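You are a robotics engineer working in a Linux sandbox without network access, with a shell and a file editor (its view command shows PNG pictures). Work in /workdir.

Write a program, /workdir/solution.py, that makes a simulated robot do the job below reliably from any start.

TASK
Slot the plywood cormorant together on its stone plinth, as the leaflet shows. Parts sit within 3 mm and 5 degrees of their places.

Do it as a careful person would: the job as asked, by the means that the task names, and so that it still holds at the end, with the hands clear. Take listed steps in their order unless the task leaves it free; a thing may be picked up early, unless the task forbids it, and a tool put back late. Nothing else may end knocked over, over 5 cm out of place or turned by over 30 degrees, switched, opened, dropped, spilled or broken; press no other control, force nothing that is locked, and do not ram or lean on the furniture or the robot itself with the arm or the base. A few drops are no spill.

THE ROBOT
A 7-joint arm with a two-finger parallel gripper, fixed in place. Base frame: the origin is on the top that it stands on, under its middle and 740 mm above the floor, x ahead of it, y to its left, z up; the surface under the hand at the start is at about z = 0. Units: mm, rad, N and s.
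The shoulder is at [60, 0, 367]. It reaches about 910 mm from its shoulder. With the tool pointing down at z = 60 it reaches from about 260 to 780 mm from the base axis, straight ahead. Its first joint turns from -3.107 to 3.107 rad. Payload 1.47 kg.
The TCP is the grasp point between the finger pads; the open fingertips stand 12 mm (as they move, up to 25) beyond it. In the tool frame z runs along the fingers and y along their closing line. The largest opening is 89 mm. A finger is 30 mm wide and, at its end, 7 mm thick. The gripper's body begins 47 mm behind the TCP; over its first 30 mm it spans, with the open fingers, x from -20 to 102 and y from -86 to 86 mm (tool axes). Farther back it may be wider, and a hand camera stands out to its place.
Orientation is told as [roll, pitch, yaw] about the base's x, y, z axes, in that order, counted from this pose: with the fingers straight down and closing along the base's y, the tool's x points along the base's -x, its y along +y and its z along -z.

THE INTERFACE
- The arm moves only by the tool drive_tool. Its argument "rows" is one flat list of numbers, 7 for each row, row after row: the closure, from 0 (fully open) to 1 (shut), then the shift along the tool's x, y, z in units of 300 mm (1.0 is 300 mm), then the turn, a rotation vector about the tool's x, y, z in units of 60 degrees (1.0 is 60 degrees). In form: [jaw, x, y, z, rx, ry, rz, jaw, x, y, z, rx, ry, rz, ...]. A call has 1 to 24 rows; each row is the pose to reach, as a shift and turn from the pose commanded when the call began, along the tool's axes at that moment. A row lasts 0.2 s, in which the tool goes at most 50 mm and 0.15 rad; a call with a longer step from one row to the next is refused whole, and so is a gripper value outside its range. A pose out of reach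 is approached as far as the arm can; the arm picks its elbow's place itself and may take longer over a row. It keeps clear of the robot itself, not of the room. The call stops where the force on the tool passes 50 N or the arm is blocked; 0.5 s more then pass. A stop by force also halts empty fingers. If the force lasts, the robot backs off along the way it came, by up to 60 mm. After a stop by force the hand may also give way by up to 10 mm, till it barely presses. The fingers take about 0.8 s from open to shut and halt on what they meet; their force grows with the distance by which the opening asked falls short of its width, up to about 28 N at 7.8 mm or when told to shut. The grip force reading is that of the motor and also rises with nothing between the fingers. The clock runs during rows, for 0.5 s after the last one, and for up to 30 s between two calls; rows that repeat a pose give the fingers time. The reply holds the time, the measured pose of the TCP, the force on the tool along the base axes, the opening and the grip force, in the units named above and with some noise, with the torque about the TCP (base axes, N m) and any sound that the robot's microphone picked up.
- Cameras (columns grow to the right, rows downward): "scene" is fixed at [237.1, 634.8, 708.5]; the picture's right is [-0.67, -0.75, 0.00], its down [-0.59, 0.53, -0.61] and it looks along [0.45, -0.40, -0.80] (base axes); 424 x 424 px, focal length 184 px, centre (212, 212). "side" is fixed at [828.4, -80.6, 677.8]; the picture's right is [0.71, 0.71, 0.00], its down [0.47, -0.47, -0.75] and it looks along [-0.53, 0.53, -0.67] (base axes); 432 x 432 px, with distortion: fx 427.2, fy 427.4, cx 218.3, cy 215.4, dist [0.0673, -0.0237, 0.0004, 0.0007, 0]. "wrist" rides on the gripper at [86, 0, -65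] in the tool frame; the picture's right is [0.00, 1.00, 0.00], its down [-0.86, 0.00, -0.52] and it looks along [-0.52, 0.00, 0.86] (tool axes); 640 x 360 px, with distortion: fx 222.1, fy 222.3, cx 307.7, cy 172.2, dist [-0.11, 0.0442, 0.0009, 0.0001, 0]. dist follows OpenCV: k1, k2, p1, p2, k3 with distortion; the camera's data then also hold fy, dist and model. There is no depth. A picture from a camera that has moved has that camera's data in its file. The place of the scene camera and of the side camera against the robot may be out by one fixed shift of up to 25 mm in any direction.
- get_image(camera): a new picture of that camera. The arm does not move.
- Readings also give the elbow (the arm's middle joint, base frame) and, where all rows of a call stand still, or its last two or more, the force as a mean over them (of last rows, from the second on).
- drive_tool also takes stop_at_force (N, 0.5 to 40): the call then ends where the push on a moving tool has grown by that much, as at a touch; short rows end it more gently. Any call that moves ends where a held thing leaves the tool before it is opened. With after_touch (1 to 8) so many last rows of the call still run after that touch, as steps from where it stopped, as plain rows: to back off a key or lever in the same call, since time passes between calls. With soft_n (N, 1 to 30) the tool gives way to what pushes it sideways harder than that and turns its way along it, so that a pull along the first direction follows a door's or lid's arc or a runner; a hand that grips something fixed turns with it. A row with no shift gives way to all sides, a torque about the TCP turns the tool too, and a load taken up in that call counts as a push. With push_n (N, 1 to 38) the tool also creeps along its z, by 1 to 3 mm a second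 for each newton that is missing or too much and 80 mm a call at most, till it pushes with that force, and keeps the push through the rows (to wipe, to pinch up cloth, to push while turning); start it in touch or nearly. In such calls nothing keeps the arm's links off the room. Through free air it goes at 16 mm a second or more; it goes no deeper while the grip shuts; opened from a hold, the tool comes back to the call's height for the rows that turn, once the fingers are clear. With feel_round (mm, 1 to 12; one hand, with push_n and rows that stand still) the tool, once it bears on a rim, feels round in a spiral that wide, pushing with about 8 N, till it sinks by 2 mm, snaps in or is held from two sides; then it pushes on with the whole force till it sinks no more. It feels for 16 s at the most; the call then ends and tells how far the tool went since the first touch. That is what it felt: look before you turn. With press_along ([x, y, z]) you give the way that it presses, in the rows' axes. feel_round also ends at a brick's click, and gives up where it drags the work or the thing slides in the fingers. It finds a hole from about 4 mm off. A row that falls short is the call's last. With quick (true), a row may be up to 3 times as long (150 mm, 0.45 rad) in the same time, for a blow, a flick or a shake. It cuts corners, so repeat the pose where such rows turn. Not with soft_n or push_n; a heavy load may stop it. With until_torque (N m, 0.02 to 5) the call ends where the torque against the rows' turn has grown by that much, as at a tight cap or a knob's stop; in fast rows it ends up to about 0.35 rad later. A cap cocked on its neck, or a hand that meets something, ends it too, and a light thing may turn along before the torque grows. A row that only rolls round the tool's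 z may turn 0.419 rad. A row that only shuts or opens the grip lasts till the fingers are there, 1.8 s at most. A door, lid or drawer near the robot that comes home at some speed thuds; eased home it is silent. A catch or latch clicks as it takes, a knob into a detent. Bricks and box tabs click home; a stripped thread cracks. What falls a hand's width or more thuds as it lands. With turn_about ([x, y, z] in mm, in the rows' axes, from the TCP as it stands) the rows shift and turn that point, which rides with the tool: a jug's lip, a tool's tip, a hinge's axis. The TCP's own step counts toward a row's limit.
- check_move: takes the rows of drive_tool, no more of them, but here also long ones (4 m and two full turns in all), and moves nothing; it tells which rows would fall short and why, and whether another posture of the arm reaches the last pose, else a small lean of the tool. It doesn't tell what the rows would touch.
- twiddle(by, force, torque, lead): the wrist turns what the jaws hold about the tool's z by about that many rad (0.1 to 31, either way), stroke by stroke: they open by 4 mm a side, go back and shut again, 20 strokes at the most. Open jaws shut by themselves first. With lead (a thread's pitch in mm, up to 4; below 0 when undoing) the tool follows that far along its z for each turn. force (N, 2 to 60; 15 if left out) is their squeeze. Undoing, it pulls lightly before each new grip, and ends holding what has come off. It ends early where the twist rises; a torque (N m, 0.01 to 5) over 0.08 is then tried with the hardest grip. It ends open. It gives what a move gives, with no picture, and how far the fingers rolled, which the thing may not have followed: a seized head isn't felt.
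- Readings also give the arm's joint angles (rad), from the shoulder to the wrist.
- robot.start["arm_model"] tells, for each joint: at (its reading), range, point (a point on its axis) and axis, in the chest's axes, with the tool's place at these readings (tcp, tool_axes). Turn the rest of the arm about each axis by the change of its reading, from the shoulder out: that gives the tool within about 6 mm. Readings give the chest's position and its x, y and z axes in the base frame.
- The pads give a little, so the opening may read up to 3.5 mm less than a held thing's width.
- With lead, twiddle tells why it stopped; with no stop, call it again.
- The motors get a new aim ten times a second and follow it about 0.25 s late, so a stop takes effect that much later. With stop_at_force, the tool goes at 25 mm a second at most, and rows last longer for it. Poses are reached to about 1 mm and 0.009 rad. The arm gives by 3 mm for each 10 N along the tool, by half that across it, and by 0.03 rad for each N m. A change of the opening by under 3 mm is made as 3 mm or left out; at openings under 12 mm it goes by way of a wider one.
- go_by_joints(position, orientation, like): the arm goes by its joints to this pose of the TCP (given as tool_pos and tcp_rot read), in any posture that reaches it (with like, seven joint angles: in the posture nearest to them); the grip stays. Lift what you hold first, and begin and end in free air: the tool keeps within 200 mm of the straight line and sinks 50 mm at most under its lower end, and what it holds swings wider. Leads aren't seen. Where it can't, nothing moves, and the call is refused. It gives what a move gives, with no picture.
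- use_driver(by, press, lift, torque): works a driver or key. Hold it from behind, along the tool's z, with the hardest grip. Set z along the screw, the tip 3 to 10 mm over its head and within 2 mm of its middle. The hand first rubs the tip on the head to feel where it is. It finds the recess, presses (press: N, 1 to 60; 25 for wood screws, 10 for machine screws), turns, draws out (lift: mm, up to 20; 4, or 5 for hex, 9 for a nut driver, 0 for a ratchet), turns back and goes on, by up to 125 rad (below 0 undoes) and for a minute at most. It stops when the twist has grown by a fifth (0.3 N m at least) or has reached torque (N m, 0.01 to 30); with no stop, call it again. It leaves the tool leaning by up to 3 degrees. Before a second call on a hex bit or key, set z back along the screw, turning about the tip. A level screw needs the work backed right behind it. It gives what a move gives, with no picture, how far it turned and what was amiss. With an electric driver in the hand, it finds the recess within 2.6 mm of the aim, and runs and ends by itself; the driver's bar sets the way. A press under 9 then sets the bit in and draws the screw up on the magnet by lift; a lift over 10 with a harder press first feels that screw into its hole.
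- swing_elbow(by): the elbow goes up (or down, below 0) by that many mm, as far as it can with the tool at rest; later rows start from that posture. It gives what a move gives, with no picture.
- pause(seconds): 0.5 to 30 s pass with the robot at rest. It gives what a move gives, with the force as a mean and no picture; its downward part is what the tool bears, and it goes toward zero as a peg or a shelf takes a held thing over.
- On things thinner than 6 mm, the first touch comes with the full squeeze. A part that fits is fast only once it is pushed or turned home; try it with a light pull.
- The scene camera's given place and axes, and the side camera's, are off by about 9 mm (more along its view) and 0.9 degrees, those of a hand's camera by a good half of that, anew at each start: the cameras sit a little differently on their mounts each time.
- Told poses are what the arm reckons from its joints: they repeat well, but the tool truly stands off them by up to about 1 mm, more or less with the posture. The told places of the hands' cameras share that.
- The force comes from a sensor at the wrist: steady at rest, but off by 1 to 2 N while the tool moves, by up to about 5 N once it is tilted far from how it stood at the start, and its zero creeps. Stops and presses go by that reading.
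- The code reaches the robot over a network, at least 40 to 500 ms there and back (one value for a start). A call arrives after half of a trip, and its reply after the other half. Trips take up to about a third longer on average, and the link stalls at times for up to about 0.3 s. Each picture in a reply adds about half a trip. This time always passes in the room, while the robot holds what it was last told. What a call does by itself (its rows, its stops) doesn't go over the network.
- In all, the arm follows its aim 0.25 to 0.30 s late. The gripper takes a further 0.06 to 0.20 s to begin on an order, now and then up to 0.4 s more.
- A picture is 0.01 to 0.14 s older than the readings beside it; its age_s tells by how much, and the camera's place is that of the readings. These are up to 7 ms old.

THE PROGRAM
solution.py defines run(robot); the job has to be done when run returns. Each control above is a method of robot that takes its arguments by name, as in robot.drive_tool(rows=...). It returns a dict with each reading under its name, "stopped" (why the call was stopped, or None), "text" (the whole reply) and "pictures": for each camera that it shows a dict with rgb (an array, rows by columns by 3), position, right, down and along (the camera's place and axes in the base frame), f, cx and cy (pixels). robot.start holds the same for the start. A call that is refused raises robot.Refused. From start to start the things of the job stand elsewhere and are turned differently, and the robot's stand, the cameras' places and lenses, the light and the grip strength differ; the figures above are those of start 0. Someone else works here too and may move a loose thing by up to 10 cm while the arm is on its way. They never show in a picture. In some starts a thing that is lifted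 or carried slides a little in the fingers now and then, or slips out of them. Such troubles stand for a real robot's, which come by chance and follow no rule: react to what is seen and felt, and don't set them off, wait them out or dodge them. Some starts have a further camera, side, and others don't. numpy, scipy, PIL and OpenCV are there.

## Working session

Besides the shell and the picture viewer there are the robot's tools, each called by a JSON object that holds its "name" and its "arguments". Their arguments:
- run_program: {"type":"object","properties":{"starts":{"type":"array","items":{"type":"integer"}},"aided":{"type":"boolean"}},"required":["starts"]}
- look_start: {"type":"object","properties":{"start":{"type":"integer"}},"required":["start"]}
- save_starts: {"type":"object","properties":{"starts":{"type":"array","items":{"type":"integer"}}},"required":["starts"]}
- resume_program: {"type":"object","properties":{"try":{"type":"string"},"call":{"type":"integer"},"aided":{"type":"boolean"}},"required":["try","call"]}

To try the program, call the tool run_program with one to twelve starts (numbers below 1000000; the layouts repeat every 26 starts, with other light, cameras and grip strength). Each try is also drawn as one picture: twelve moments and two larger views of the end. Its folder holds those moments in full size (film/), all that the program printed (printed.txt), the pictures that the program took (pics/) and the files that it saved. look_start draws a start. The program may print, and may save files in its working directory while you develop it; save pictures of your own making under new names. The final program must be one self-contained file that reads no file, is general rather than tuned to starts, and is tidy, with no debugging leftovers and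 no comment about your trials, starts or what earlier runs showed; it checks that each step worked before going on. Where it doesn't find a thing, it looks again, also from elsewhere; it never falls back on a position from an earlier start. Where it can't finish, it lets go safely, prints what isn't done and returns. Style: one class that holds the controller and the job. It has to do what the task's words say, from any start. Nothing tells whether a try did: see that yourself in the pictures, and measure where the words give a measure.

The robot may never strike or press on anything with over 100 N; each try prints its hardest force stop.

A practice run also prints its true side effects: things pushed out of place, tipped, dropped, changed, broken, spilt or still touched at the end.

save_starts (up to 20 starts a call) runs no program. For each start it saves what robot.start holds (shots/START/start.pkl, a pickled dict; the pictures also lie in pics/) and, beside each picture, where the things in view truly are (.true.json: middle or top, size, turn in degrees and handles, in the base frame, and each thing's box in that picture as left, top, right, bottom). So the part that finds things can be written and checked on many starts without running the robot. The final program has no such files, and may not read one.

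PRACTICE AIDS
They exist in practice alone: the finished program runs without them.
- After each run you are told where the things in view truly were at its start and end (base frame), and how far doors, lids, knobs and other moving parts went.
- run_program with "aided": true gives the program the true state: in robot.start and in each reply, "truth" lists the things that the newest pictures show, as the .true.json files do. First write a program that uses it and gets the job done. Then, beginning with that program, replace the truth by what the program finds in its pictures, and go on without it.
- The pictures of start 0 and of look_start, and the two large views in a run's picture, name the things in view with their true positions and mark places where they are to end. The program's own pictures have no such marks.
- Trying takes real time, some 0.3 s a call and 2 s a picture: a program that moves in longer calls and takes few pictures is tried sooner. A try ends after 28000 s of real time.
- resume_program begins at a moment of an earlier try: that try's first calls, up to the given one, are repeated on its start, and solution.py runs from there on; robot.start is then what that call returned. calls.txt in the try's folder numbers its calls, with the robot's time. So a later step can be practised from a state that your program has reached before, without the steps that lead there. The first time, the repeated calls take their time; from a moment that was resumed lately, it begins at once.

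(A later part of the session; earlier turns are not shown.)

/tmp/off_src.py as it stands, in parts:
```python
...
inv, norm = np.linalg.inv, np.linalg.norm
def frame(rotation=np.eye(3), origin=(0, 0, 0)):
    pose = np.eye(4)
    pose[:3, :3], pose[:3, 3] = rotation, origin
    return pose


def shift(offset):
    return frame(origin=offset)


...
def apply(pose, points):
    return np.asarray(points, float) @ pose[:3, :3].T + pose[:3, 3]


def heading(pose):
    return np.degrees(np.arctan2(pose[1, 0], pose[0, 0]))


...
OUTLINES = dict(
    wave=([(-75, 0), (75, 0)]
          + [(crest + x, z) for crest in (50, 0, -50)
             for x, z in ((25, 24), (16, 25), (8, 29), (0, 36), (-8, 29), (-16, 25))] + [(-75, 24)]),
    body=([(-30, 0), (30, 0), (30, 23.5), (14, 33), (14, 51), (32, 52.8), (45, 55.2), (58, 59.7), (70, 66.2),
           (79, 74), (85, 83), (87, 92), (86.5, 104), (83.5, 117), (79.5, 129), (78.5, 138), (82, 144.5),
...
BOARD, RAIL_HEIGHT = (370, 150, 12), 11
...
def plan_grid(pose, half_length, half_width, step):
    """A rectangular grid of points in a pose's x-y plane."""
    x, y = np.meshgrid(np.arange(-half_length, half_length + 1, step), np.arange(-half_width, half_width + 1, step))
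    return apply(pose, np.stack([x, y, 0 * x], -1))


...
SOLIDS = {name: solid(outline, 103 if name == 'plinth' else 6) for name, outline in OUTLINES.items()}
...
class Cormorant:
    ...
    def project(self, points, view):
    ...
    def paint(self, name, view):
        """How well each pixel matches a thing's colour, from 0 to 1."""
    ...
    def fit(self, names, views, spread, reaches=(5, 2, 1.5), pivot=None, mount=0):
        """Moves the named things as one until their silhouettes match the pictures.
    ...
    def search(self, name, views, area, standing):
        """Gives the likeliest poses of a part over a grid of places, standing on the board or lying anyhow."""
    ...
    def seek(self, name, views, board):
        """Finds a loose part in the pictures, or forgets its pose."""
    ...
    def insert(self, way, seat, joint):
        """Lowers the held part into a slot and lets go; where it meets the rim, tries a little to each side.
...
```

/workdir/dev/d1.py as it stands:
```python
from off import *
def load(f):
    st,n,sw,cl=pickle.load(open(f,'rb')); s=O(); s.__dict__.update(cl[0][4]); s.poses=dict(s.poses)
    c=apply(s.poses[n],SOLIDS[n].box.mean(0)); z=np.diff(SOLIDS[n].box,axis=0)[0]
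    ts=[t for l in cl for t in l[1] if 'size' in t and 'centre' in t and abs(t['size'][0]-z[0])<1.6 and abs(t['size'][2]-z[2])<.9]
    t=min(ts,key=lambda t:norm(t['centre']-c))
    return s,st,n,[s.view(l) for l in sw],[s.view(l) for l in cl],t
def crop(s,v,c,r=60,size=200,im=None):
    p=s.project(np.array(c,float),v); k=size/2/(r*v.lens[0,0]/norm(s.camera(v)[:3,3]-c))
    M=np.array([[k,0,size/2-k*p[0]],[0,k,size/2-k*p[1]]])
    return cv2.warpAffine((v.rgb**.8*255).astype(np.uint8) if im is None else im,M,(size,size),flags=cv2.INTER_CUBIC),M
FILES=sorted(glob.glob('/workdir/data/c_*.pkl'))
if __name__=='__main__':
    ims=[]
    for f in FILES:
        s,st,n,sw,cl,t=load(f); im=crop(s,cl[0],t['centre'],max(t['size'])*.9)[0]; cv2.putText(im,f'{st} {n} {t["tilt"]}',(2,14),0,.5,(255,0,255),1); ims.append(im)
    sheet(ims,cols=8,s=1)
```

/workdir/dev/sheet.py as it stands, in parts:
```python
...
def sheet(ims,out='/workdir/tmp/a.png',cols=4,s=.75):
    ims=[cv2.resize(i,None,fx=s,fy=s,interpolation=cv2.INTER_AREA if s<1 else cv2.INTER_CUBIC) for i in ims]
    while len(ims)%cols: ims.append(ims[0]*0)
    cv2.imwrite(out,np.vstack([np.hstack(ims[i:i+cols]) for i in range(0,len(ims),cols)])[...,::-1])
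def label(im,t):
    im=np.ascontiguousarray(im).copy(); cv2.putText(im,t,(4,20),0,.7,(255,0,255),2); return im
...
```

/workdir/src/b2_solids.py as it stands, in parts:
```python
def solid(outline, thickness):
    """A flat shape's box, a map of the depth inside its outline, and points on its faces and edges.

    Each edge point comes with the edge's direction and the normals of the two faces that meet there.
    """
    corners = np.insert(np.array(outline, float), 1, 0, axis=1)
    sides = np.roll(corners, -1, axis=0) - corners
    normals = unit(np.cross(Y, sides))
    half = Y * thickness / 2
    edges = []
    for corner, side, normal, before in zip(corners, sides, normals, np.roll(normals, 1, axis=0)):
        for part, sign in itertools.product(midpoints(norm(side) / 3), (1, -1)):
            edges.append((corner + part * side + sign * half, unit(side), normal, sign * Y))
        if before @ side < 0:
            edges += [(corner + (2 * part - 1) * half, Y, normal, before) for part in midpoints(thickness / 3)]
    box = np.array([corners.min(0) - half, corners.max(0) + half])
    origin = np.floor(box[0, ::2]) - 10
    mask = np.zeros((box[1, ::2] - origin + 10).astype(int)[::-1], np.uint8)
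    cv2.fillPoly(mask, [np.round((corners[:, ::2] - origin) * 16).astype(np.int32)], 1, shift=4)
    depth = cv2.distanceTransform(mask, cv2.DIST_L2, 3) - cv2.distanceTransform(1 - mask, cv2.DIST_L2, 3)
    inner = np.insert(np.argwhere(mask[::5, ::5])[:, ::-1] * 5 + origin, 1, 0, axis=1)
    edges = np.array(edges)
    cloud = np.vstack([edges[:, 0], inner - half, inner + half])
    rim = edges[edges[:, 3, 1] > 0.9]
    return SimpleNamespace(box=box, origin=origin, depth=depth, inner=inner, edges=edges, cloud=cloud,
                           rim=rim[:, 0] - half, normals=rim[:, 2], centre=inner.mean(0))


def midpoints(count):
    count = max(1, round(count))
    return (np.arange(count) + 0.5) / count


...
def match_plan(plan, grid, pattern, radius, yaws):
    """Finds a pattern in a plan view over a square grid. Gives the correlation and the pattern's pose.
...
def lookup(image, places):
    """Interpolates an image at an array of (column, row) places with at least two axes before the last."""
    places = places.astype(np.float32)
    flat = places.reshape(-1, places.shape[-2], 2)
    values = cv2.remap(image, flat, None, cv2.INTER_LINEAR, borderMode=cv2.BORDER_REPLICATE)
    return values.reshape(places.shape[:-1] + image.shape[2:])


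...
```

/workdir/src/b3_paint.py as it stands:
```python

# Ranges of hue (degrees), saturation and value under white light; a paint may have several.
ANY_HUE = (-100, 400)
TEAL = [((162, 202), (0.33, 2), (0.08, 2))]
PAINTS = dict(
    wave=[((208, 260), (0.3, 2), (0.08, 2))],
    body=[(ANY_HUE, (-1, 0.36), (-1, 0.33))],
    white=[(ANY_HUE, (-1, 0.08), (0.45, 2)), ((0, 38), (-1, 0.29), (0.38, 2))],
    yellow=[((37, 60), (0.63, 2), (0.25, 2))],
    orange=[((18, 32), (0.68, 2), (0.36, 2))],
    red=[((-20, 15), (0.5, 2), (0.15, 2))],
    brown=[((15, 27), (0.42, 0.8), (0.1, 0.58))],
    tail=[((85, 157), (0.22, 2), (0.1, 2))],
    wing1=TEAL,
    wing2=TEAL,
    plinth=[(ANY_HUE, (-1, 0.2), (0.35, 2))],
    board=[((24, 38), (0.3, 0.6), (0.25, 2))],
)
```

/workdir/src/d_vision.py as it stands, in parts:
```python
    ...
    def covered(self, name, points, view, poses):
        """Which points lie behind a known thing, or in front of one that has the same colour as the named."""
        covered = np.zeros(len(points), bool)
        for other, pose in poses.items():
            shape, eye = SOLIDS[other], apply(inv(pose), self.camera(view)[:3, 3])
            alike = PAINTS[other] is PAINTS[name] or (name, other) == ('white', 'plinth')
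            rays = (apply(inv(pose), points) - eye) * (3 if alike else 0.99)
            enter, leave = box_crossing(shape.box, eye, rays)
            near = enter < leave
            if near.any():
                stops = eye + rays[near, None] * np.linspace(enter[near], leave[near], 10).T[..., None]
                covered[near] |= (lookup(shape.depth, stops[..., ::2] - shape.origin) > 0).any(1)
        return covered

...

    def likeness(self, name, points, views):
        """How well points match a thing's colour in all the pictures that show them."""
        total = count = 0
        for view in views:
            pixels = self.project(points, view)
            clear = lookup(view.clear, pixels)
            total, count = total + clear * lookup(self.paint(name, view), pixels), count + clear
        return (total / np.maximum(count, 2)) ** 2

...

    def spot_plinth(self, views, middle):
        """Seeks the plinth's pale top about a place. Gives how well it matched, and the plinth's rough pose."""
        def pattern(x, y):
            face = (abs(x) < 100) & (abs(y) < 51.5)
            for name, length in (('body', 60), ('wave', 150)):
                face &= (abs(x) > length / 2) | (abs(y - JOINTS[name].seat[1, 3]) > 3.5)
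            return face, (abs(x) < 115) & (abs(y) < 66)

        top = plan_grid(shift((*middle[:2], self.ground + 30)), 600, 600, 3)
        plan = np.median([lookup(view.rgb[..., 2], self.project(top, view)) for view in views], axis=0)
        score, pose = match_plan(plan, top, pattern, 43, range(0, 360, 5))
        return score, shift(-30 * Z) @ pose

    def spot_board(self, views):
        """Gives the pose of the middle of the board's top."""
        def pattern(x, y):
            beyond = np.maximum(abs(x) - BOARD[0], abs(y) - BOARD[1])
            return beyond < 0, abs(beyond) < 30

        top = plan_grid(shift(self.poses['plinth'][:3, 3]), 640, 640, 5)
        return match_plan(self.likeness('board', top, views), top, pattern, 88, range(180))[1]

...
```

View /workdir/tmp/a.png

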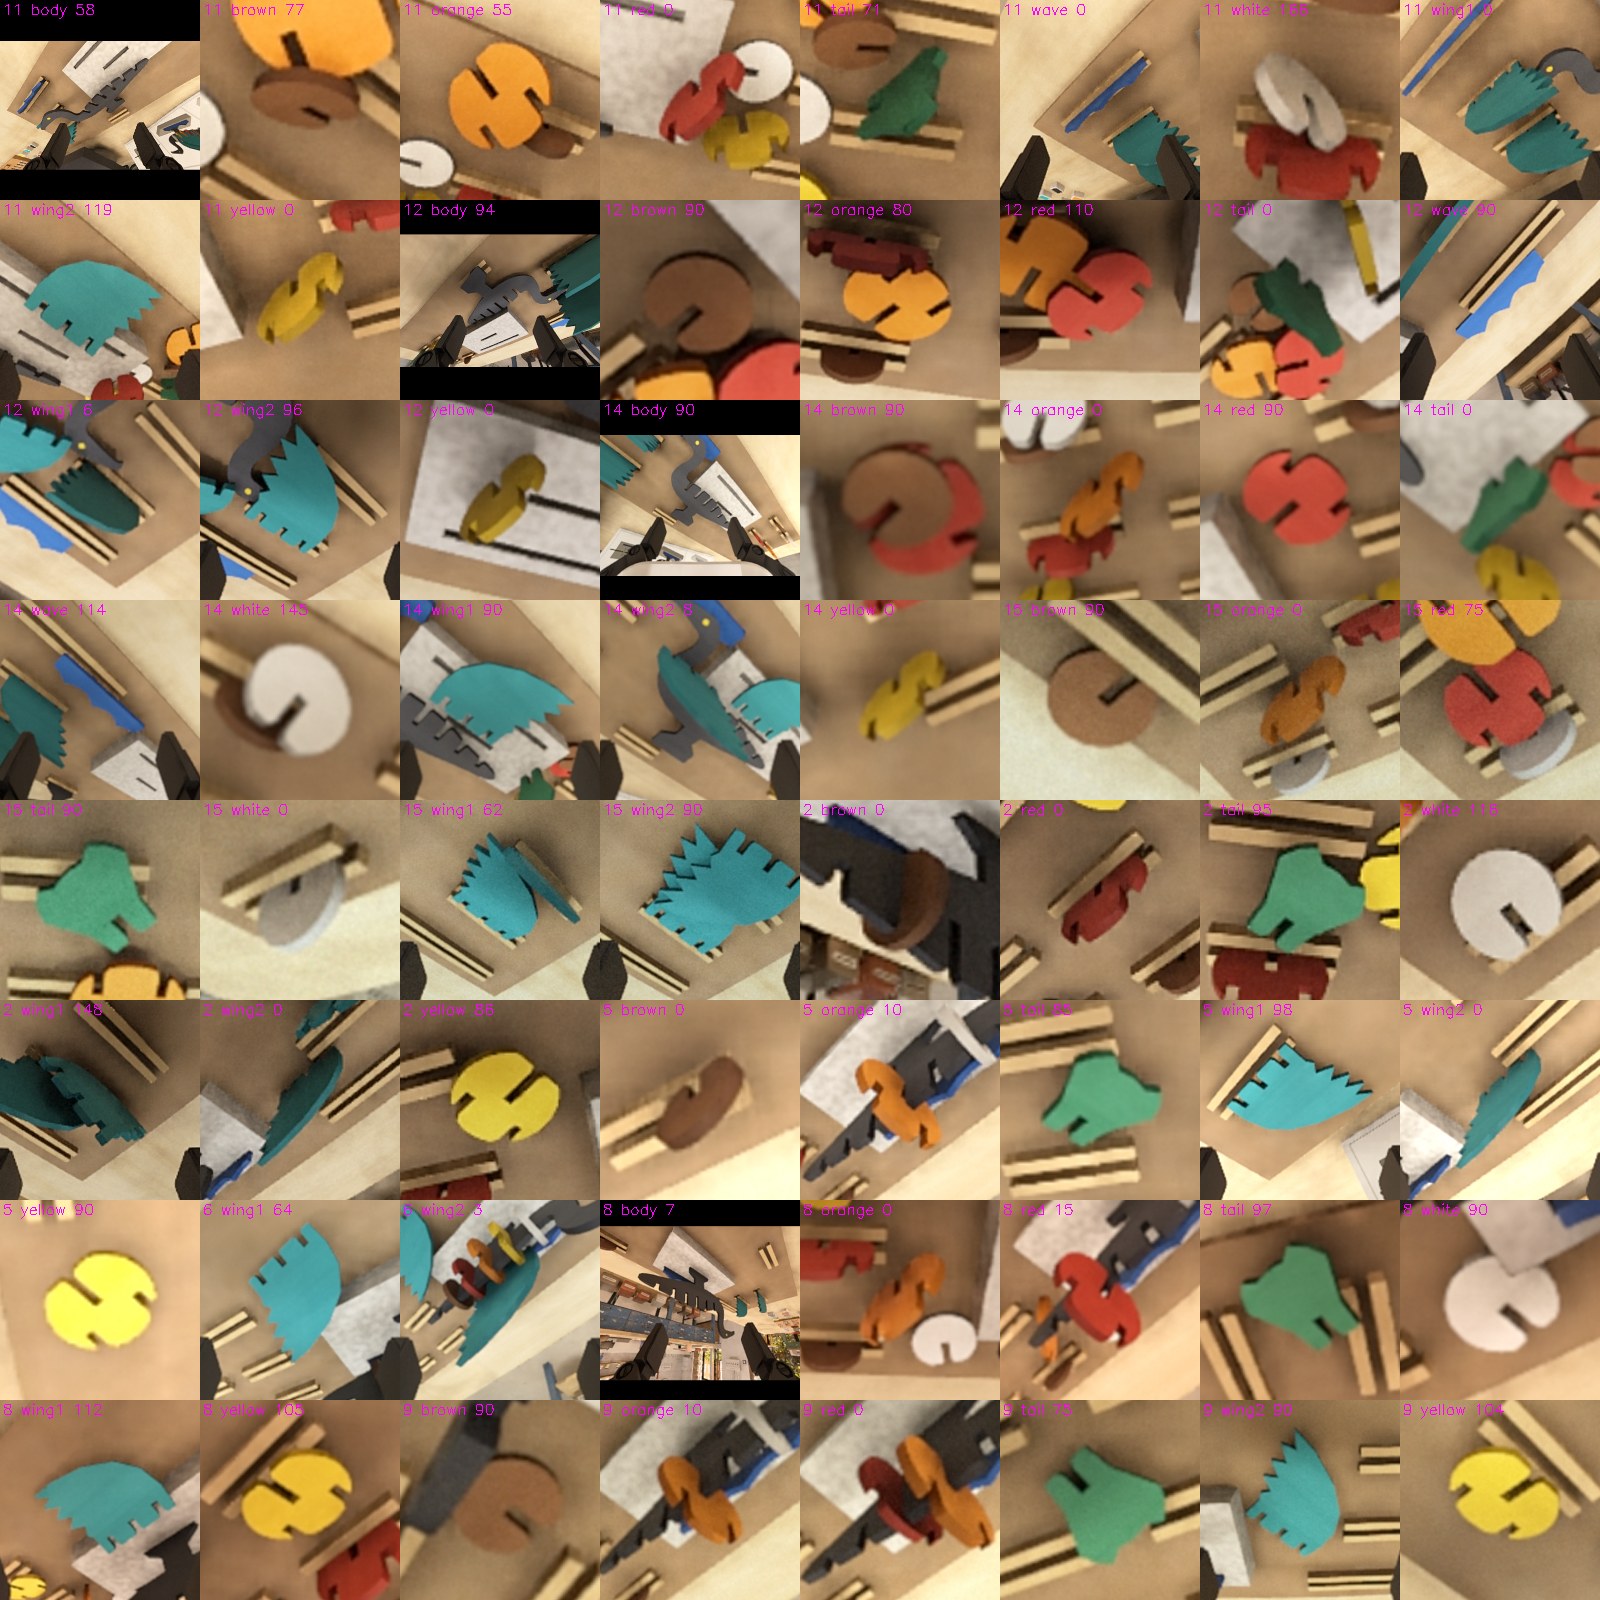

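```bash
cd /workdir/dev && cat > d2.py <<'E'
from d1 import *
def err(n,T,t):
    c=apply(T,SOLIDS[n].box.mean(0)); tilt=np.degrees(np.arccos(np.clip(T[2,2],-1,1))); dy=(heading(T)-t['yaw']+90)%180-90
    return norm(c-t['centre']),tilt-t['tilt'],dy
def good(e,T): return e[0]<3.2 and abs(e[1])<7 and (abs(e[2])<8 or abs(T[2,0])>.8)
if __name__=='__main__':
  for f in FILES[int(sys.argv[1])::2]:
    s,st,n,sw,cl,t=load(f); del s.poses[n]; t0=time.time()
    s.seek(n,sw,s.board); a=err(n,s.poses[n],t) if n in s.poses else (999,0,0); t1=time.time()
    s.poses.pop(n,None); area=plan_grid(shift(t['centre']),100,100,4); best=(0,None)
    for _,s.poses[n] in s.search(n,cl,area,False)[:2]:
        p,sup=s.fit([n],cl,(4,4,4,5,5,5),pivot=s.poses[n]@shift(SOLIDS[n].centre))
        if sup>best[0]: best=sup,p[n]
    e=err(n,best[1],t) if best[0] else (999,0,0)
    print(st,n,t['tilt'],'sweep',np.array(a).round(),'%.0fs'%(t1-t0),'close',np.array(e).round(),'%.2f'%best[0],'' if best[0] and good(e,best[1]) else 'BAD',flush=True)
E
export OMP_NUM_THREADS=1 OPENBLAS_NUM_THREADS=1; (python d2.py 0 > /tmp/o0 2>&1 & python d2.py 1 > /tmp/o1 2>&1; wait); cat /tmp/o0 /tmp/o1
```

```text
11 body 58 sweep [ 1.  0. -0.] 3s close [77. 55.  6.] 0.08 BAD
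11 orange 55 sweep [274.  35.  15.] 3s close [ 13.  90. -23.] 0.19 BAD
11 tail 71 sweep [  4. -40.  -1.] 0s close [ 1.  1. -0.] 0.86 
11 white 166 sweep [   3. -158.   -0.] 0s close [   2. -151.    1.] 0.69 BAD
11 wing2 119 sweep [ 1.  1. -0.] 2s close [21.  2. -0.] 0.32 BAD
12 body 94 sweep [ 2. -0. -0.] 4s close [26.  2. -1.] 0.23 BAD
12 orange 80 sweep [999   0   0] 3s close [ 3. -2. -2.] 0.51 
12 tail 0 sweep [  4. 111.   3.] 1s close [1. 1. 0.] 0.86 
12 wing1 6 sweep [105. 107.  15.] 3s close [ 98. 109.  82.] 0.27 BAD
12 yellow 0 sweep [999   0   0] 1s close [2. 1. 0.] 0.73 
14 brown 90 sweep [ 2. 15.  6.] 2s close [1. 2. 6.] 0.62 
14 red 90 sweep [1. 0. 1.] 1s close [ 1. -1. -0.] 0.57 
14 wave 114 sweep [0. 3. 0.] 1s close [ 1. -1.  0.] 0.94 
14 wing1 90 sweep [ 1. -2.  0.] 3s close [1. 0. 0.] 0.79 
14 yellow 0 sweep [2. 0. 0.] 0s close [  3. 134.  -0.] 0.49 BAD
15 orange 0 sweep [ 1.  0. -0.] 0s close [1. 1. 0.] 0.60 
15 tail 90 sweep [ 1.  3. -0.] 2s close [ 1.  1. -0.] 0.82 
15 wing1 62 sweep [999   0   0] 5s close [ 9. 28.  1.] 0.10 BAD
2 brown 0 sweep [999   0   0] 3s close [  1. 162.  -1.] 0.70 BAD
2 tail 95 sweep [ 4. -2. 71.] 1s close [ 2.  1. -0.] 0.82 
2 wing1 148 sweep [999   0   0] 3s close [ 15. -17.  -2.] 0.16 BAD
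2 yellow 86 sweep [3. 7. 2.] 4s close [ 4. -0. -0.] 0.63 BAD
5 orange 10 sweep [317.  61. -72.] 2s close [ 13. 115. -10.] 0.21 BAD
5 wing1 98 sweep [131. -98.   0.] 1s close [ 2.  0. -1.] 0.68 
5 yellow 90 sweep [999   0   0] 3s close [1. 5. 5.] 0.34 
6 wing2 3 sweep [162.  63.  12.] 2s close [162.  59.  13.] 0.66 BAD
8 orange 0 sweep [1. 0. 0.] 0s close [2. 0. 0.] 0.71 
8 tail 97 sweep [  3. -19.  68.] 1s close [2. 1. 0.] 0.71 
8 wing1 112 sweep [ 269. -112.   -2.] 1s close [ 0. -0. -1.] 0.75 
9 brown 90 sweep [245. -39. -70.] 2s close [ 4. -1.  6.] 0.63 BAD
9 red 0 sweep [999   0   0] 2s close [  3. 140.  -2.] 0.44 BAD
9 wing2 90 sweep [2. 2. 1.] 3s close [ 37. -41.  -1.] 0.31 BAD
11 brown 77 sweep [1. 1. 1.] 1s close [ 1. -0. -2.] 0.72 
11 red 0 sweep [24.  6. -1.] 1s close [11. 70. 65.] 0.11 BAD
11 wave 0 sweep [2. 0. 0.] 0s close [ 3. 39.  1.] 0.31 BAD
11 wing1 0 sweep [ 2.  1. -0.] 1s close [ 5. 68. -8.] 0.17 BAD
11 yellow 0 sweep [2. 0. 0.] 0s close [ 2.  0. -1.] 0.80 
12 brown 90 sweep [ 2. -2.  3.] 1s close [ 2. -4.  4.] 0.60 
12 red 110 sweep [2. 5. 2.] 1s close [ 1.  1. -0.] 0.49 
12 wave 90 sweep [ 20. -90.   0.] 0s close [1. 8. 0.] 0.88 BAD
12 wing2 96 sweep [ 1. -1.  0.] 3s close [ 1.  0. -0.] 0.82 
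14 body 90 sweep [ 1. -0.  0.] 4s close [ 1. -0.  0.] 0.69 
14 orange 0 sweep [2. 0. 0.] 0s close [ 3.  2. -0.] 0.67 
14 tail 0 sweep [2. 1. 1.] 1s close [2. 0. 0.] 0.90 
14 white 145 sweep [187. -15.   3.] 2s close [ 1. -2. -1.] 0.76 
14 wing2 8 sweep [2. 0. 0.] 3s close [99. 61. -0.] 0.36 BAD
15 brown 90 sweep [ 13. -86.  12.] 1s close [1. 6. 8.] 0.64 
15 red 75 sweep [ 3.  2. -3.] 1s close [2. 4. 0.] 0.61 
15 white 0 sweep [ 1.  0. -0.] 0s close [ 1.  1. -1.] 0.86 
15 wing2 90 sweep [999   0   0] 2s close [2. 0. 0.] 0.62 
2 red 0 sweep [ 1.  0. -0.] 0s close [1. 1. 0.] 0.78 
2 white 116 sweep [ 3. -2. -3.] 3s close [ 3. -2. -1.] 0.58 
2 wing2 0 sweep [ 2.  0. -0.] 0s close [10. 73. -2.] 0.32 BAD
5 brown 0 sweep [ 2.  3. -1.] 1s close [ 2.  1. -1.] 0.92 
5 tail 85 sweep [ 3. -1.  0.] 3s close [ 2.  0. -1.] 0.80 
5 wing2 0 sweep [2. 0. 0.] 0s close [ 2.  0. -0.] 0.91 
6 wing1 64 sweep [338. -64. -11.] 1s close [ 2. -0. -0.] 0.80 
8 body 7 sweep [999   0   0] 4s close [46.  9.  7.] 0.11 BAD
8 red 15 sweep [999   0   0] 3s close [187.  69. -41.] 0.16 BAD
8 white 90 sweep [999   0   0] 4s close [130.   6.  26.] 0.63 BAD
8 yellow 105 sweep [999   0   0] 2s close [ 5. -2. -0.] 0.50 BAD
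9 orange 10 sweep [293.  56.  37.] 2s close [ 19. 149.  52.] 0.10 BAD
9 tail 75 sweep [ 2. -1. -0.] 1s close [ 2. -0. -0.] 0.84 
9 yellow 104 sweep [ 2. -2. -1.] 2s close [ 4. -4. -1.] 0.53 BAD
```

```bash
cd /workdir/dev && cat > d3.py <<'E'
from d1 import *
ims=[]
for f in FILES:
    s,st,n,sw,cl,t=load(f); v=cl[0]; p=s.paint(n,v)[...,None]
    im=(v.rgb**.8*255*.5*(1-p)+p*np.array([0,255,0])*.6+p*v.rgb*100).astype(np.uint8)
    im=crop(s,v,t['centre'],max(t['size'])*.9,im=im)[0]; cv2.putText(im,f'{st} {n} {t["tilt"]}',(2,14),0,.5,(255,0,255),1); ims.append(im)
sheet(ims,cols=8,s=.8)
ims=[]
for k in ('8_white','14_white','9_brown','15_brown','5_yellow','8_body'):
    s,st,n,sw,cl,t=load(f'/workdir/data/c_{k}.pkl')
    for v in sw[:3]:
        p=s.paint(n,v)[...,None]; im=(v.rgb**.8*255*.6*(1-p)+p*np.array([0,255,0])).astype(np.uint8); cv2.circle(im,tuple(s.project(np.array(t['centre']),v).astype(int)),25,(255,0,255),2); ims.append(caption(im,k))
sheet(ims,out='/workdir/tmp/b.png',cols=3,s=.7)
E
python d3.py
```

```text
(no output)
```

View /workdir/tmp/a.png

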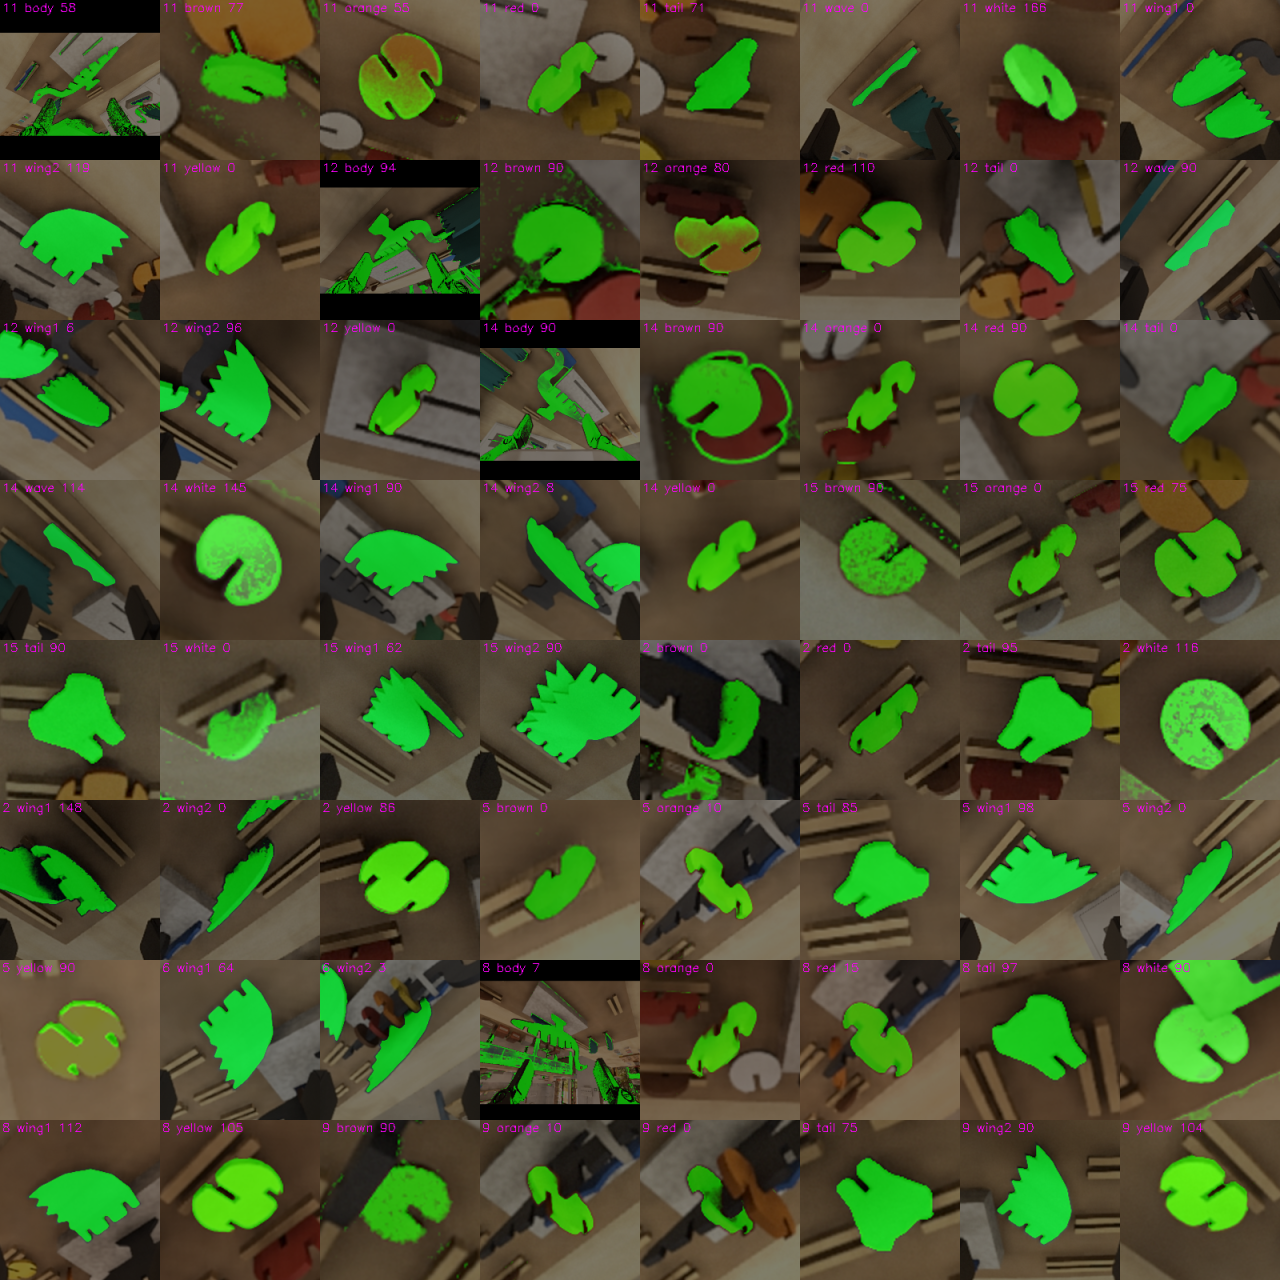

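View /workdir/tmp/b.png

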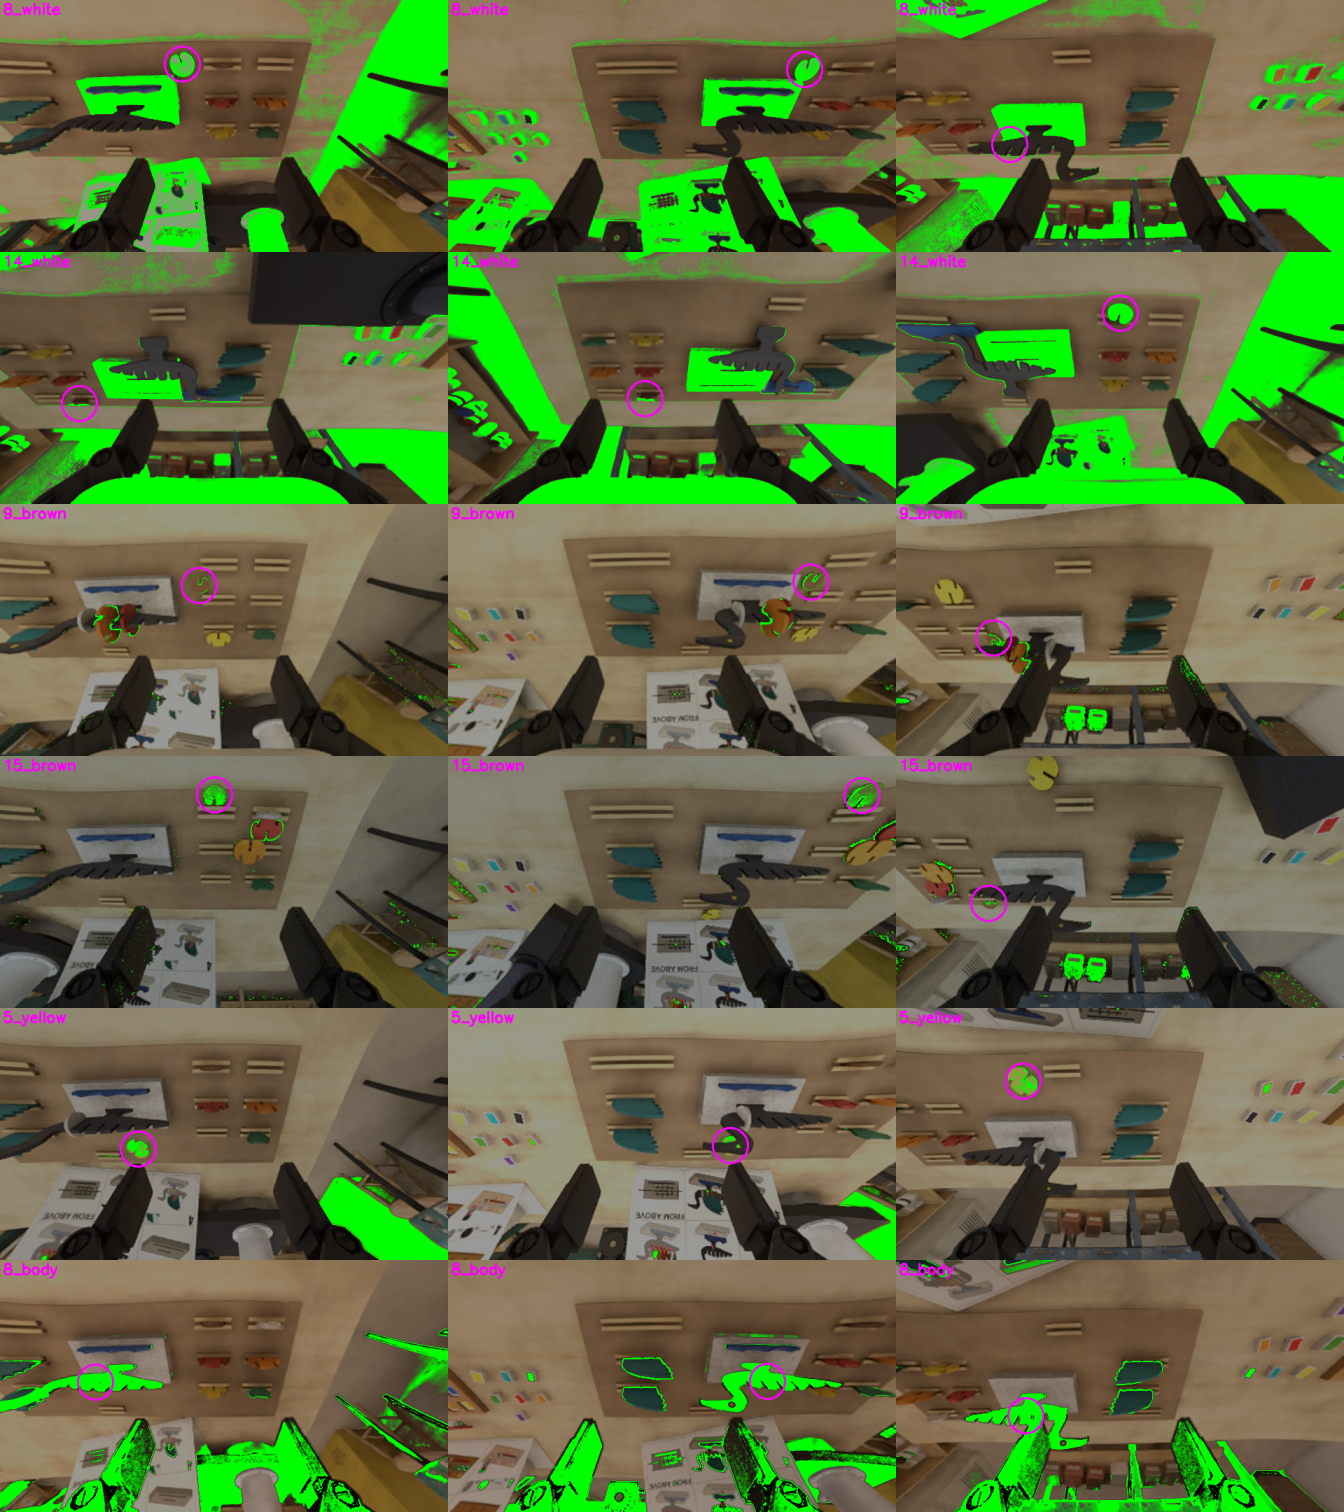

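```bash
cd /workdir && python - <<'E'
p='src/d_vision.py'; s=open(p).read()
a=s.index("    def likeness(self"); b=s.index("    def spot_plinth")
s=s[:a]+'''    def likeness(self, points, views, images):
        """The mean of an image of each view at these points, over the views that show them."""
        total = count = 0
        for view, image in zip(views, images):
            pixels = self.project(points, view)
            clear = lookup(view.clear, pixels)
            total, count = total + clear * lookup(image, pixels), count + clear
        return total / np.maximum(count, 2)

    def patches(self, name, view):
        """The distance in pixels to where a part's colour shows, below 0 within; known look-alikes are left out."""
        mask = cv2.medianBlur(np.uint8(self.paint(name, view) > 0.5), 3)
        for other, pose in self.poses.items():
            if other != name and alike(name, other):
                box = SOLIDS[other].box * 1.03
                layers = [np.insert(np.array(OUTLINES[other], float), 1, y, axis=1) for y in np.arange(*box[:, 1], 1.5)]
                for layer in np.int32(self.project(apply(pose, layers), view) + 0.5):
                    cv2.polylines(cv2.fillPoly(mask, [layer], 0), [layer], True, 0, 2)
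        return signed_distance(mask)

    def agreement(self, probes, centres, turns, views, patches, blur):
        """For many poses of a part, how nearly its rim runs along the patches' edges and its face lies within."""
        points = np.einsum('nij,spj->snpi', turns.as_matrix(), probes, optimize=True) + centres[:, None]
        total = count = 0
        for view, patch in zip(views, patches):
            pixels = self.project(np.float32(points), view)
            size = norm(centres - view.told[:3, 3], axis=1)[:, None] / view.lens[0, 0]
            front, back, inner = lookup(patch, pixels) * size
            clear = lookup(view.clear, pixels[0])
            rim, face = (1 / (1 + (miss / blur) ** 2) for miss in (np.maximum(front, back), np.maximum(inner, 0)))
            total, count = total + (clear * rim * face).mean(1), count + clear.mean(1)
        return total / np.maximum(count, 2) - 0.02 * np.maximum(-3 - points[..., 2].min((0, 2)), 0)

    def search(self, name, views, area, standing):
        """Yields likely poses of a part over a grid of places, standing on the board or lying anyhow."""
        shape, patches = SOLIDS[name], [self.patches(name, view) for view in views]
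        shown = np.flatnonzero(shape.rim[:, 2] > (RAIL_HEIGHT + 2 if standing else -1))
        shown = shown[np.linspace(0, len(shown) - 1, 48).astype(int)]
        rim = shape.rim[shown] - shape.centre
        probes, radius = np.array([rim + 3 * Y, rim - 3 * Y, rim - 3 * shape.normals[shown]]), norm(rim, axis=1).max()
        free = np.array((1, 1, 0, 0, 0, 1) if standing else (1,) * 6)

        grid = area * (1, 1, 0) + np.arange(3, 170, 5)[:, None, None, None] * Z
        grid = area[None] * (1, 1, 0) + (self.ground + shape.centre[2]) * Z if standing else grid
        votes = self.likeness(grid, views, [np.float32(patch < 1) for patch in patches])
        blobs, _ = label(votes > max(0.45, 0.8 * votes.max()))
        for blob in np.argsort(-np.bincount(blobs.ravel())[1:])[:4] + 1:
            inside, count = grid[blobs == blob], 1000 if standing else 8000
            centres = (self.random.choice(inside, count) + self.random.choice(inside, count)) / 2
            turns = Rotation.from_quat(self.random.normal(size=(count, 4)) * np.r_[free[3:], 1])
            scores = self.agreement(probes[:, ::2], centres, turns, views, patches, radius / 8)
            for step, kept in zip(np.geomspace(radius / 6, 0.4, 16), np.geomspace(count / 20, 12, 16).astype(int)):
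                parents = np.repeat(np.argsort(-scores)[:kept], 12)
                noise = self.random.normal(size=(len(parents), 6)) * free * step
                noise[::12] = 0
                centres, turns = centres[parents] + noise[:, :3], Rotation.from_rotvec(noise[:, 3:] * 2 / radius) * turns[parents]
                scores = self.agreement(probes, centres, turns, views, patches, 1 + step / 2)
                best = scores.reshape(-1, 12).argmax(1) + np.arange(0, len(parents), 12)
                centres, turns, scores = centres[best], turns[best], scores[best]
            best = scores.argmax()
            yield scores[best], frame(turns[best].as_matrix(), centres[best]) @ shift(-shape.centre)

'''+s[b:]
s=s.replace('''            alike = PAINTS[other] is PAINTS[name] or (name, other) == ('white', 'plinth')
            rays = (apply(inv(pose), points) - eye) * (3 if alike else 0.99)''','''            rays = (apply(inv(pose), points) - eye) * (3 if alike(name, other) else 0.99)''')
s=s.replace("match_plan(self.likeness('board', top, views), top,","match_plan(self.likeness(top, views, [self.paint('board', view) for view in views]) ** 2, top,")
open(p,'w').write(s)
p='src/b3_paint.py'; s=open(p).read()
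s+='''

def alike(name, other):
    return PAINTS[name] is PAINTS[other] or (name, other) == ('white', 'plinth')
'''
s=s.replace("yellow=[((37, 60), (0.63, 2), (0.25, 2))]","yellow=[((42, 75), (0.55, 2), (0.25, 2))]").replace("orange=[((18, 32), (0.68, 2), (0.36, 2))]","orange=[((18, 40), (0.66, 2), (0.36, 2))]").replace("(0.1, 0.58))]","(0.1, 0.75))]")
open(p,'w').write(s)
p='src/b2_solids.py'; s=open(p).read()
s=s.replace("    depth = cv2.distanceTransform(mask, cv2.DIST_L2, 3) - cv2.distanceTransform(1 - mask, cv2.DIST_L2, 3)\n","")
s=s.replace("depth=depth, inner=inner,","depth=-signed_distance(mask), inner=inner,")
s=s.replace("def midpoints(count):",'''def signed_distance(mask):
    outside, inside = (np.minimum(cv2.distanceTransform(layer, cv2.DIST_L2, 3), 999) for layer in (1 - mask, mask))
    return outside - inside + mask - 0.5


def midpoints(count):''')
open(p,'w').write(s)
E
cd dev && cat > d2.py <<'E'
from d1 import *
def err(s,n,T,t,vs):
    P=[q for v in vs for q in v.truth if q['name']=='stone plinth']; d=P[0]['centre']-apply(s.poses['plinth'],15*Z) if P else Z
    c=apply(T,SOLIDS[n].box.mean(0))+d; tilt=np.degrees(np.arccos(np.clip(T[2,2],-1,1))); dy=(heading(T)-t['yaw']+90)%180-90
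    return norm(c-t['centre']),tilt-t['tilt'],dy,c[2]-t['centre'][2]
def good(e,T): return e[0]<3.2 and abs(e[1])<7 and (abs(e[2])<8 or abs(T[2,0])>.8)
if __name__=='__main__':
  R={}
  for f in FILES[int(sys.argv[1])::2]:
    s,st,n,sw,cl,t=load(f); del s.poses[n]; t0=time.time(); out=[]
    for vs,area in ((sw,plan_grid(s.board,500,280,5)),(cl,plan_grid(shift(t['centre']),70,70,4))):
        best=(0,None,0,0)
        for sc,s.poses[n] in s.search(n,vs,area,False):
            p,sup=s.fit([n],vs,(4,4,4,5,5,5),pivot=s.poses[n]@shift(SOLIDS[n].centre))
            if sup+sc>best[0]: best=sup+sc,p[n],sc,sup
        e=err(s,n,best[1],t,sw) if best[0] else (999,0,0,0); out.append((e,best)); s.poses.pop(n,None)
    (a,b0),(e,b1)=out; R[f]=b1[1] if b1[0] and good(e,b1[1]) else None
    print(st,n,t['tilt'],'sweep',np.array(a[:2]).round(),'%.2f %.2f'%b0[2:],'%.0fs'%(time.time()-t0),'close',np.array(e).round(),'%.2f %.2f'%b1[2:],'' if R[f] is not None else 'BAD','LOST'*bool(a[0]>25),flush=True)
  pickle.dump(R,open(f'/workdir/data/poses{sys.argv[1]}.pkl','wb'))
E
export OMP_NUM_THREADS=1 OPENBLAS_NUM_THREADS=1; (python d2.py 0 > /tmp/o0 2>&1 & python d2.py 1 > /tmp/o1 2>&1; wait); cat /tmp/o0 /tmp/o1
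```

```text
11 body 58 sweep [1. 0.] 0.50 0.83 13s close [ 1.  0. -0.  1.] 0.60 0.71  
11 orange 55 sweep [ 4. -2.] 0.45 0.65 6s close [ 2.  1. -1.  2.] 0.68 0.52  
11 tail 71 sweep [  5. -33.] 0.48 0.65 4s close [ 2.  1. -0.  1.] 0.68 0.86  
11 white 166 sweep [597. -72.] 0.72 0.70 13s close [ 3. -2.  2.  3.] 0.64 0.69  LOST
11 wing2 119 sweep [1. 1.] 0.55 0.71 9s close [ 1.  0. -0.  1.] 0.73 0.77  
12 body 94 sweep [387.  11.] 0.32 0.31 13s close [ 2. -1. -0.  2.] 0.62 0.63  LOST
12 orange 80 sweep [ 5. -0.] 0.44 0.69 6s close [ 4. -1. -0.  3.] 0.69 0.63 BAD 
12 tail 0 sweep [1. 1.] 0.46 0.84 9s close [ 1.  1.  0. -0.] 0.76 0.86  
12 wing1 6 sweep [105. 107.] 0.53 0.73 11s close [105. 107.  15. -25.] 0.66 0.71 BAD LOST
12 yellow 0 sweep [ 5. 69.] 0.41 0.42 7s close [ 1.  2. -0. -0.] 0.42 0.47  
14 brown 90 sweep [ 1. -2.] 0.53 0.72 17s close [ 2. -1.  8.  2.] 0.77 0.59  
14 red 90 sweep [ 2. -0.] 0.40 0.78 5s close [ 2. -1.  0.  2.] 0.67 0.58  
14 wave 114 sweep [1. 3.] 0.61 0.88 13s close [ 1. -1.  0.  1.] 0.76 0.94  
14 wing1 90 sweep [ 1. -2.] 0.49 0.73 6s close [1. 0. 0. 1.] 0.72 0.80  
14 yellow 0 sweep [1. 2.] 0.41 0.64 5s close [  7.  72. -49.  -7.] 0.48 0.14 BAD 
15 orange 0 sweep [1. 1.] 0.48 0.63 4s close [ 1.  1.  0. -0.] 0.68 0.62  
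15 tail 90 sweep [1. 3.] 0.62 0.81 4s close [ 2.  1. -0.  2.] 0.86 0.82  
15 wing1 62 sweep [ 2. -1.] 0.38 0.73 15s close [ 2. -0.  0.  2.] 0.58 0.72  
2 brown 0 sweep [  1. 176.] 0.46 0.80 10s close [  0. 177.  -1.   0.] 0.62 0.84 BAD 
2 tail 95 sweep [2. 2.] 0.57 0.80 7s close [ 2.  1. -0.  2.] 0.79 0.85  
2 wing1 148 sweep [ 29. -61.] 0.35 0.17 18s close [2. 0. 1. 2.] 0.43 0.84  LOST
2 yellow 86 sweep [3. 2.] 0.41 0.79 6s close [ 5. -0. -0.  4.] 0.71 0.65 BAD 
5 orange 10 sweep [1. 1.] 0.48 0.77 3s close [ 1. -0.  0. -0.] 0.63 0.69  
5 wing1 98 sweep [3. 3.] 0.52 0.66 5s close [ 1.  1. -0.  0.] 0.77 0.78  
5 yellow 90 sweep [ 4. -3.] 0.41 0.62 10s close [ 5. -2.  1.  4.] 0.65 0.63 BAD 
6 wing2 3 sweep [ 9. 93.] 0.30 0.22 16s close [ 1. -1.  0.  1.] 0.44 0.70  
8 orange 0 sweep [0. 2.] 0.47 0.73 13s close [ 2.  1. -0.  2.] 0.62 0.71  
8 tail 97 sweep [2. 2.] 0.61 0.77 10s close [2. 1. 0. 2.] 0.85 0.71  
8 wing1 112 sweep [2. 0.] 0.38 0.64 11s close [ 1. -0. -1.  1.] 0.60 0.76  
9 brown 90 sweep [ 4. -7.] 0.51 0.76 11s close [ 2. -1. -8.  2.] 0.73 0.68  
9 red 0 sweep [  4. 131.] 0.36 0.42 6s close [ 1.  2. -1. -0.] 0.50 0.58  
9 wing2 90 sweep [2. 2.] 0.40 0.78 9s close [ 4. -4. -1.  4.] 0.73 0.72 BAD 
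11 brown 77 sweep [2. 0.] 0.52 0.73 11s close [ 2.  0. -2.  1.] 0.77 0.74  
11 red 0 sweep [1. 1.] 0.56 0.77 8s close [ 0.  0. -0. -0.] 0.66 0.81  
11 wave 0 sweep [ 33. 113.] 0.51 0.18 7s close [2. 0. 0. 2.] 0.62 0.99  LOST
11 wing1 0 sweep [1. 0.] 0.36 0.59 5s close [ 2.  0. -1.  2.] 0.57 0.78  
11 yellow 0 sweep [2. 1.] 0.44 0.70 4s close [  6.  70. -45.  -5.] 0.46 0.10 BAD 
12 brown 90 sweep [  2. -16.] 0.59 0.34 14s close [ 3. -2.  9.  3.] 0.75 0.60 BAD 
12 red 110 sweep [3. 5.] 0.47 0.71 6s close [ 2.  1. -0.  2.] 0.66 0.51  
12 wave 90 sweep [ 3. 15.] 0.63 0.87 9s close [2. 9. 0. 2.] 0.81 0.87 BAD 
12 wing2 96 sweep [125.  18.] 0.54 0.76 13s close [126.  18.  17.   2.] 0.51 0.74 BAD LOST
14 body 90 sweep [ 1. -0.] 0.44 0.73 18s close [ 1. -0.  0.  0.] 0.65 0.69  
14 orange 0 sweep [1. 1.] 0.43 0.77 9s close [ 1.  2. -0. -1.] 0.56 0.68  
14 tail 0 sweep [1. 1.] 0.49 0.84 6s close [ 0.  0.  0. -0.] 0.72 0.90  
14 white 145 sweep [171. -74.] 0.84 0.49 14s close [ 1. -1.  1.  1.] 0.75 0.73  LOST
14 wing2 8 sweep [ 1. -0.] 0.44 0.79 8s close [ 0.  0.  0. -0.] 0.56 0.90  
15 brown 90 sweep [ 2. 20.] 0.47 0.22 13s close [2. 5. 9. 2.] 0.74 0.62 BAD 
15 red 75 sweep [ 14. -28.] 0.38 0.18 4s close [ 2.  3. -0.  2.] 0.61 0.59  
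15 white 0 sweep [168.  49.] 0.71 0.35 17s close [ 2. 36. -1.  1.] 0.64 0.59 BAD LOST
15 wing2 90 sweep [ 84. -49.] 0.37 0.14 16s close [29. -0. 12.  8.] 0.33 0.75 BAD LOST
2 red 0 sweep [14. 48.] 0.46 0.31 4s close [1. 1. 0. 1.] 0.58 0.78  
2 white 116 sweep [ 4. -1.] 0.57 0.85 15s close [ 3. -1. -2.  3.] 0.75 0.59 BAD 
2 wing2 0 sweep [1. 0.] 0.37 0.73 10s close [ 1.  0. -0.  1.] 0.53 0.81  
5 brown 0 sweep [1. 8.] 0.50 0.86 8s close [ 1.  1. -1. -0.] 0.79 0.93  
5 tail 85 sweep [ 1. -1.] 0.60 0.85 10s close [ 1.  0. -1.  1.] 0.80 0.80  
5 wing2 0 sweep [1. 0.] 0.44 0.80 11s close [ 1.  0. -0.  1.] 0.56 0.90  
6 wing1 64 sweep [1. 0.] 0.41 0.68 5s close [ 1. -0. -0.  0.] 0.70 0.80  
8 body 7 sweep [ 1. -0.] 0.40 0.76 15s close [ 1. -0. -0.  1.] 0.54 0.73  
8 red 15 sweep [1. 0.] 0.49 0.71 3s close [ 1.  1. -1.  1.] 0.64 0.78  
8 white 90 sweep [350. -46.] 0.86 0.47 14s close [ 4. -0. -6.  4.] 0.76 0.62 BAD LOST
8 yellow 105 sweep [4. 1.] 0.43 0.67 7s close [ 3.  1. -0.  3.] 0.75 0.49  
9 orange 10 sweep [1. 2.] 0.48 0.69 9s close [ 1. -1.  0. -1.] 0.56 0.67  
9 tail 75 sweep [ 2. -1.] 0.65 0.84 8s close [ 1. -0. -0.  1.] 0.83 0.83  
9 yellow 104 sweep [3. 1.] 0.47 0.55 2s close [2. 0. 0. 2.] 0.73 0.53  
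```

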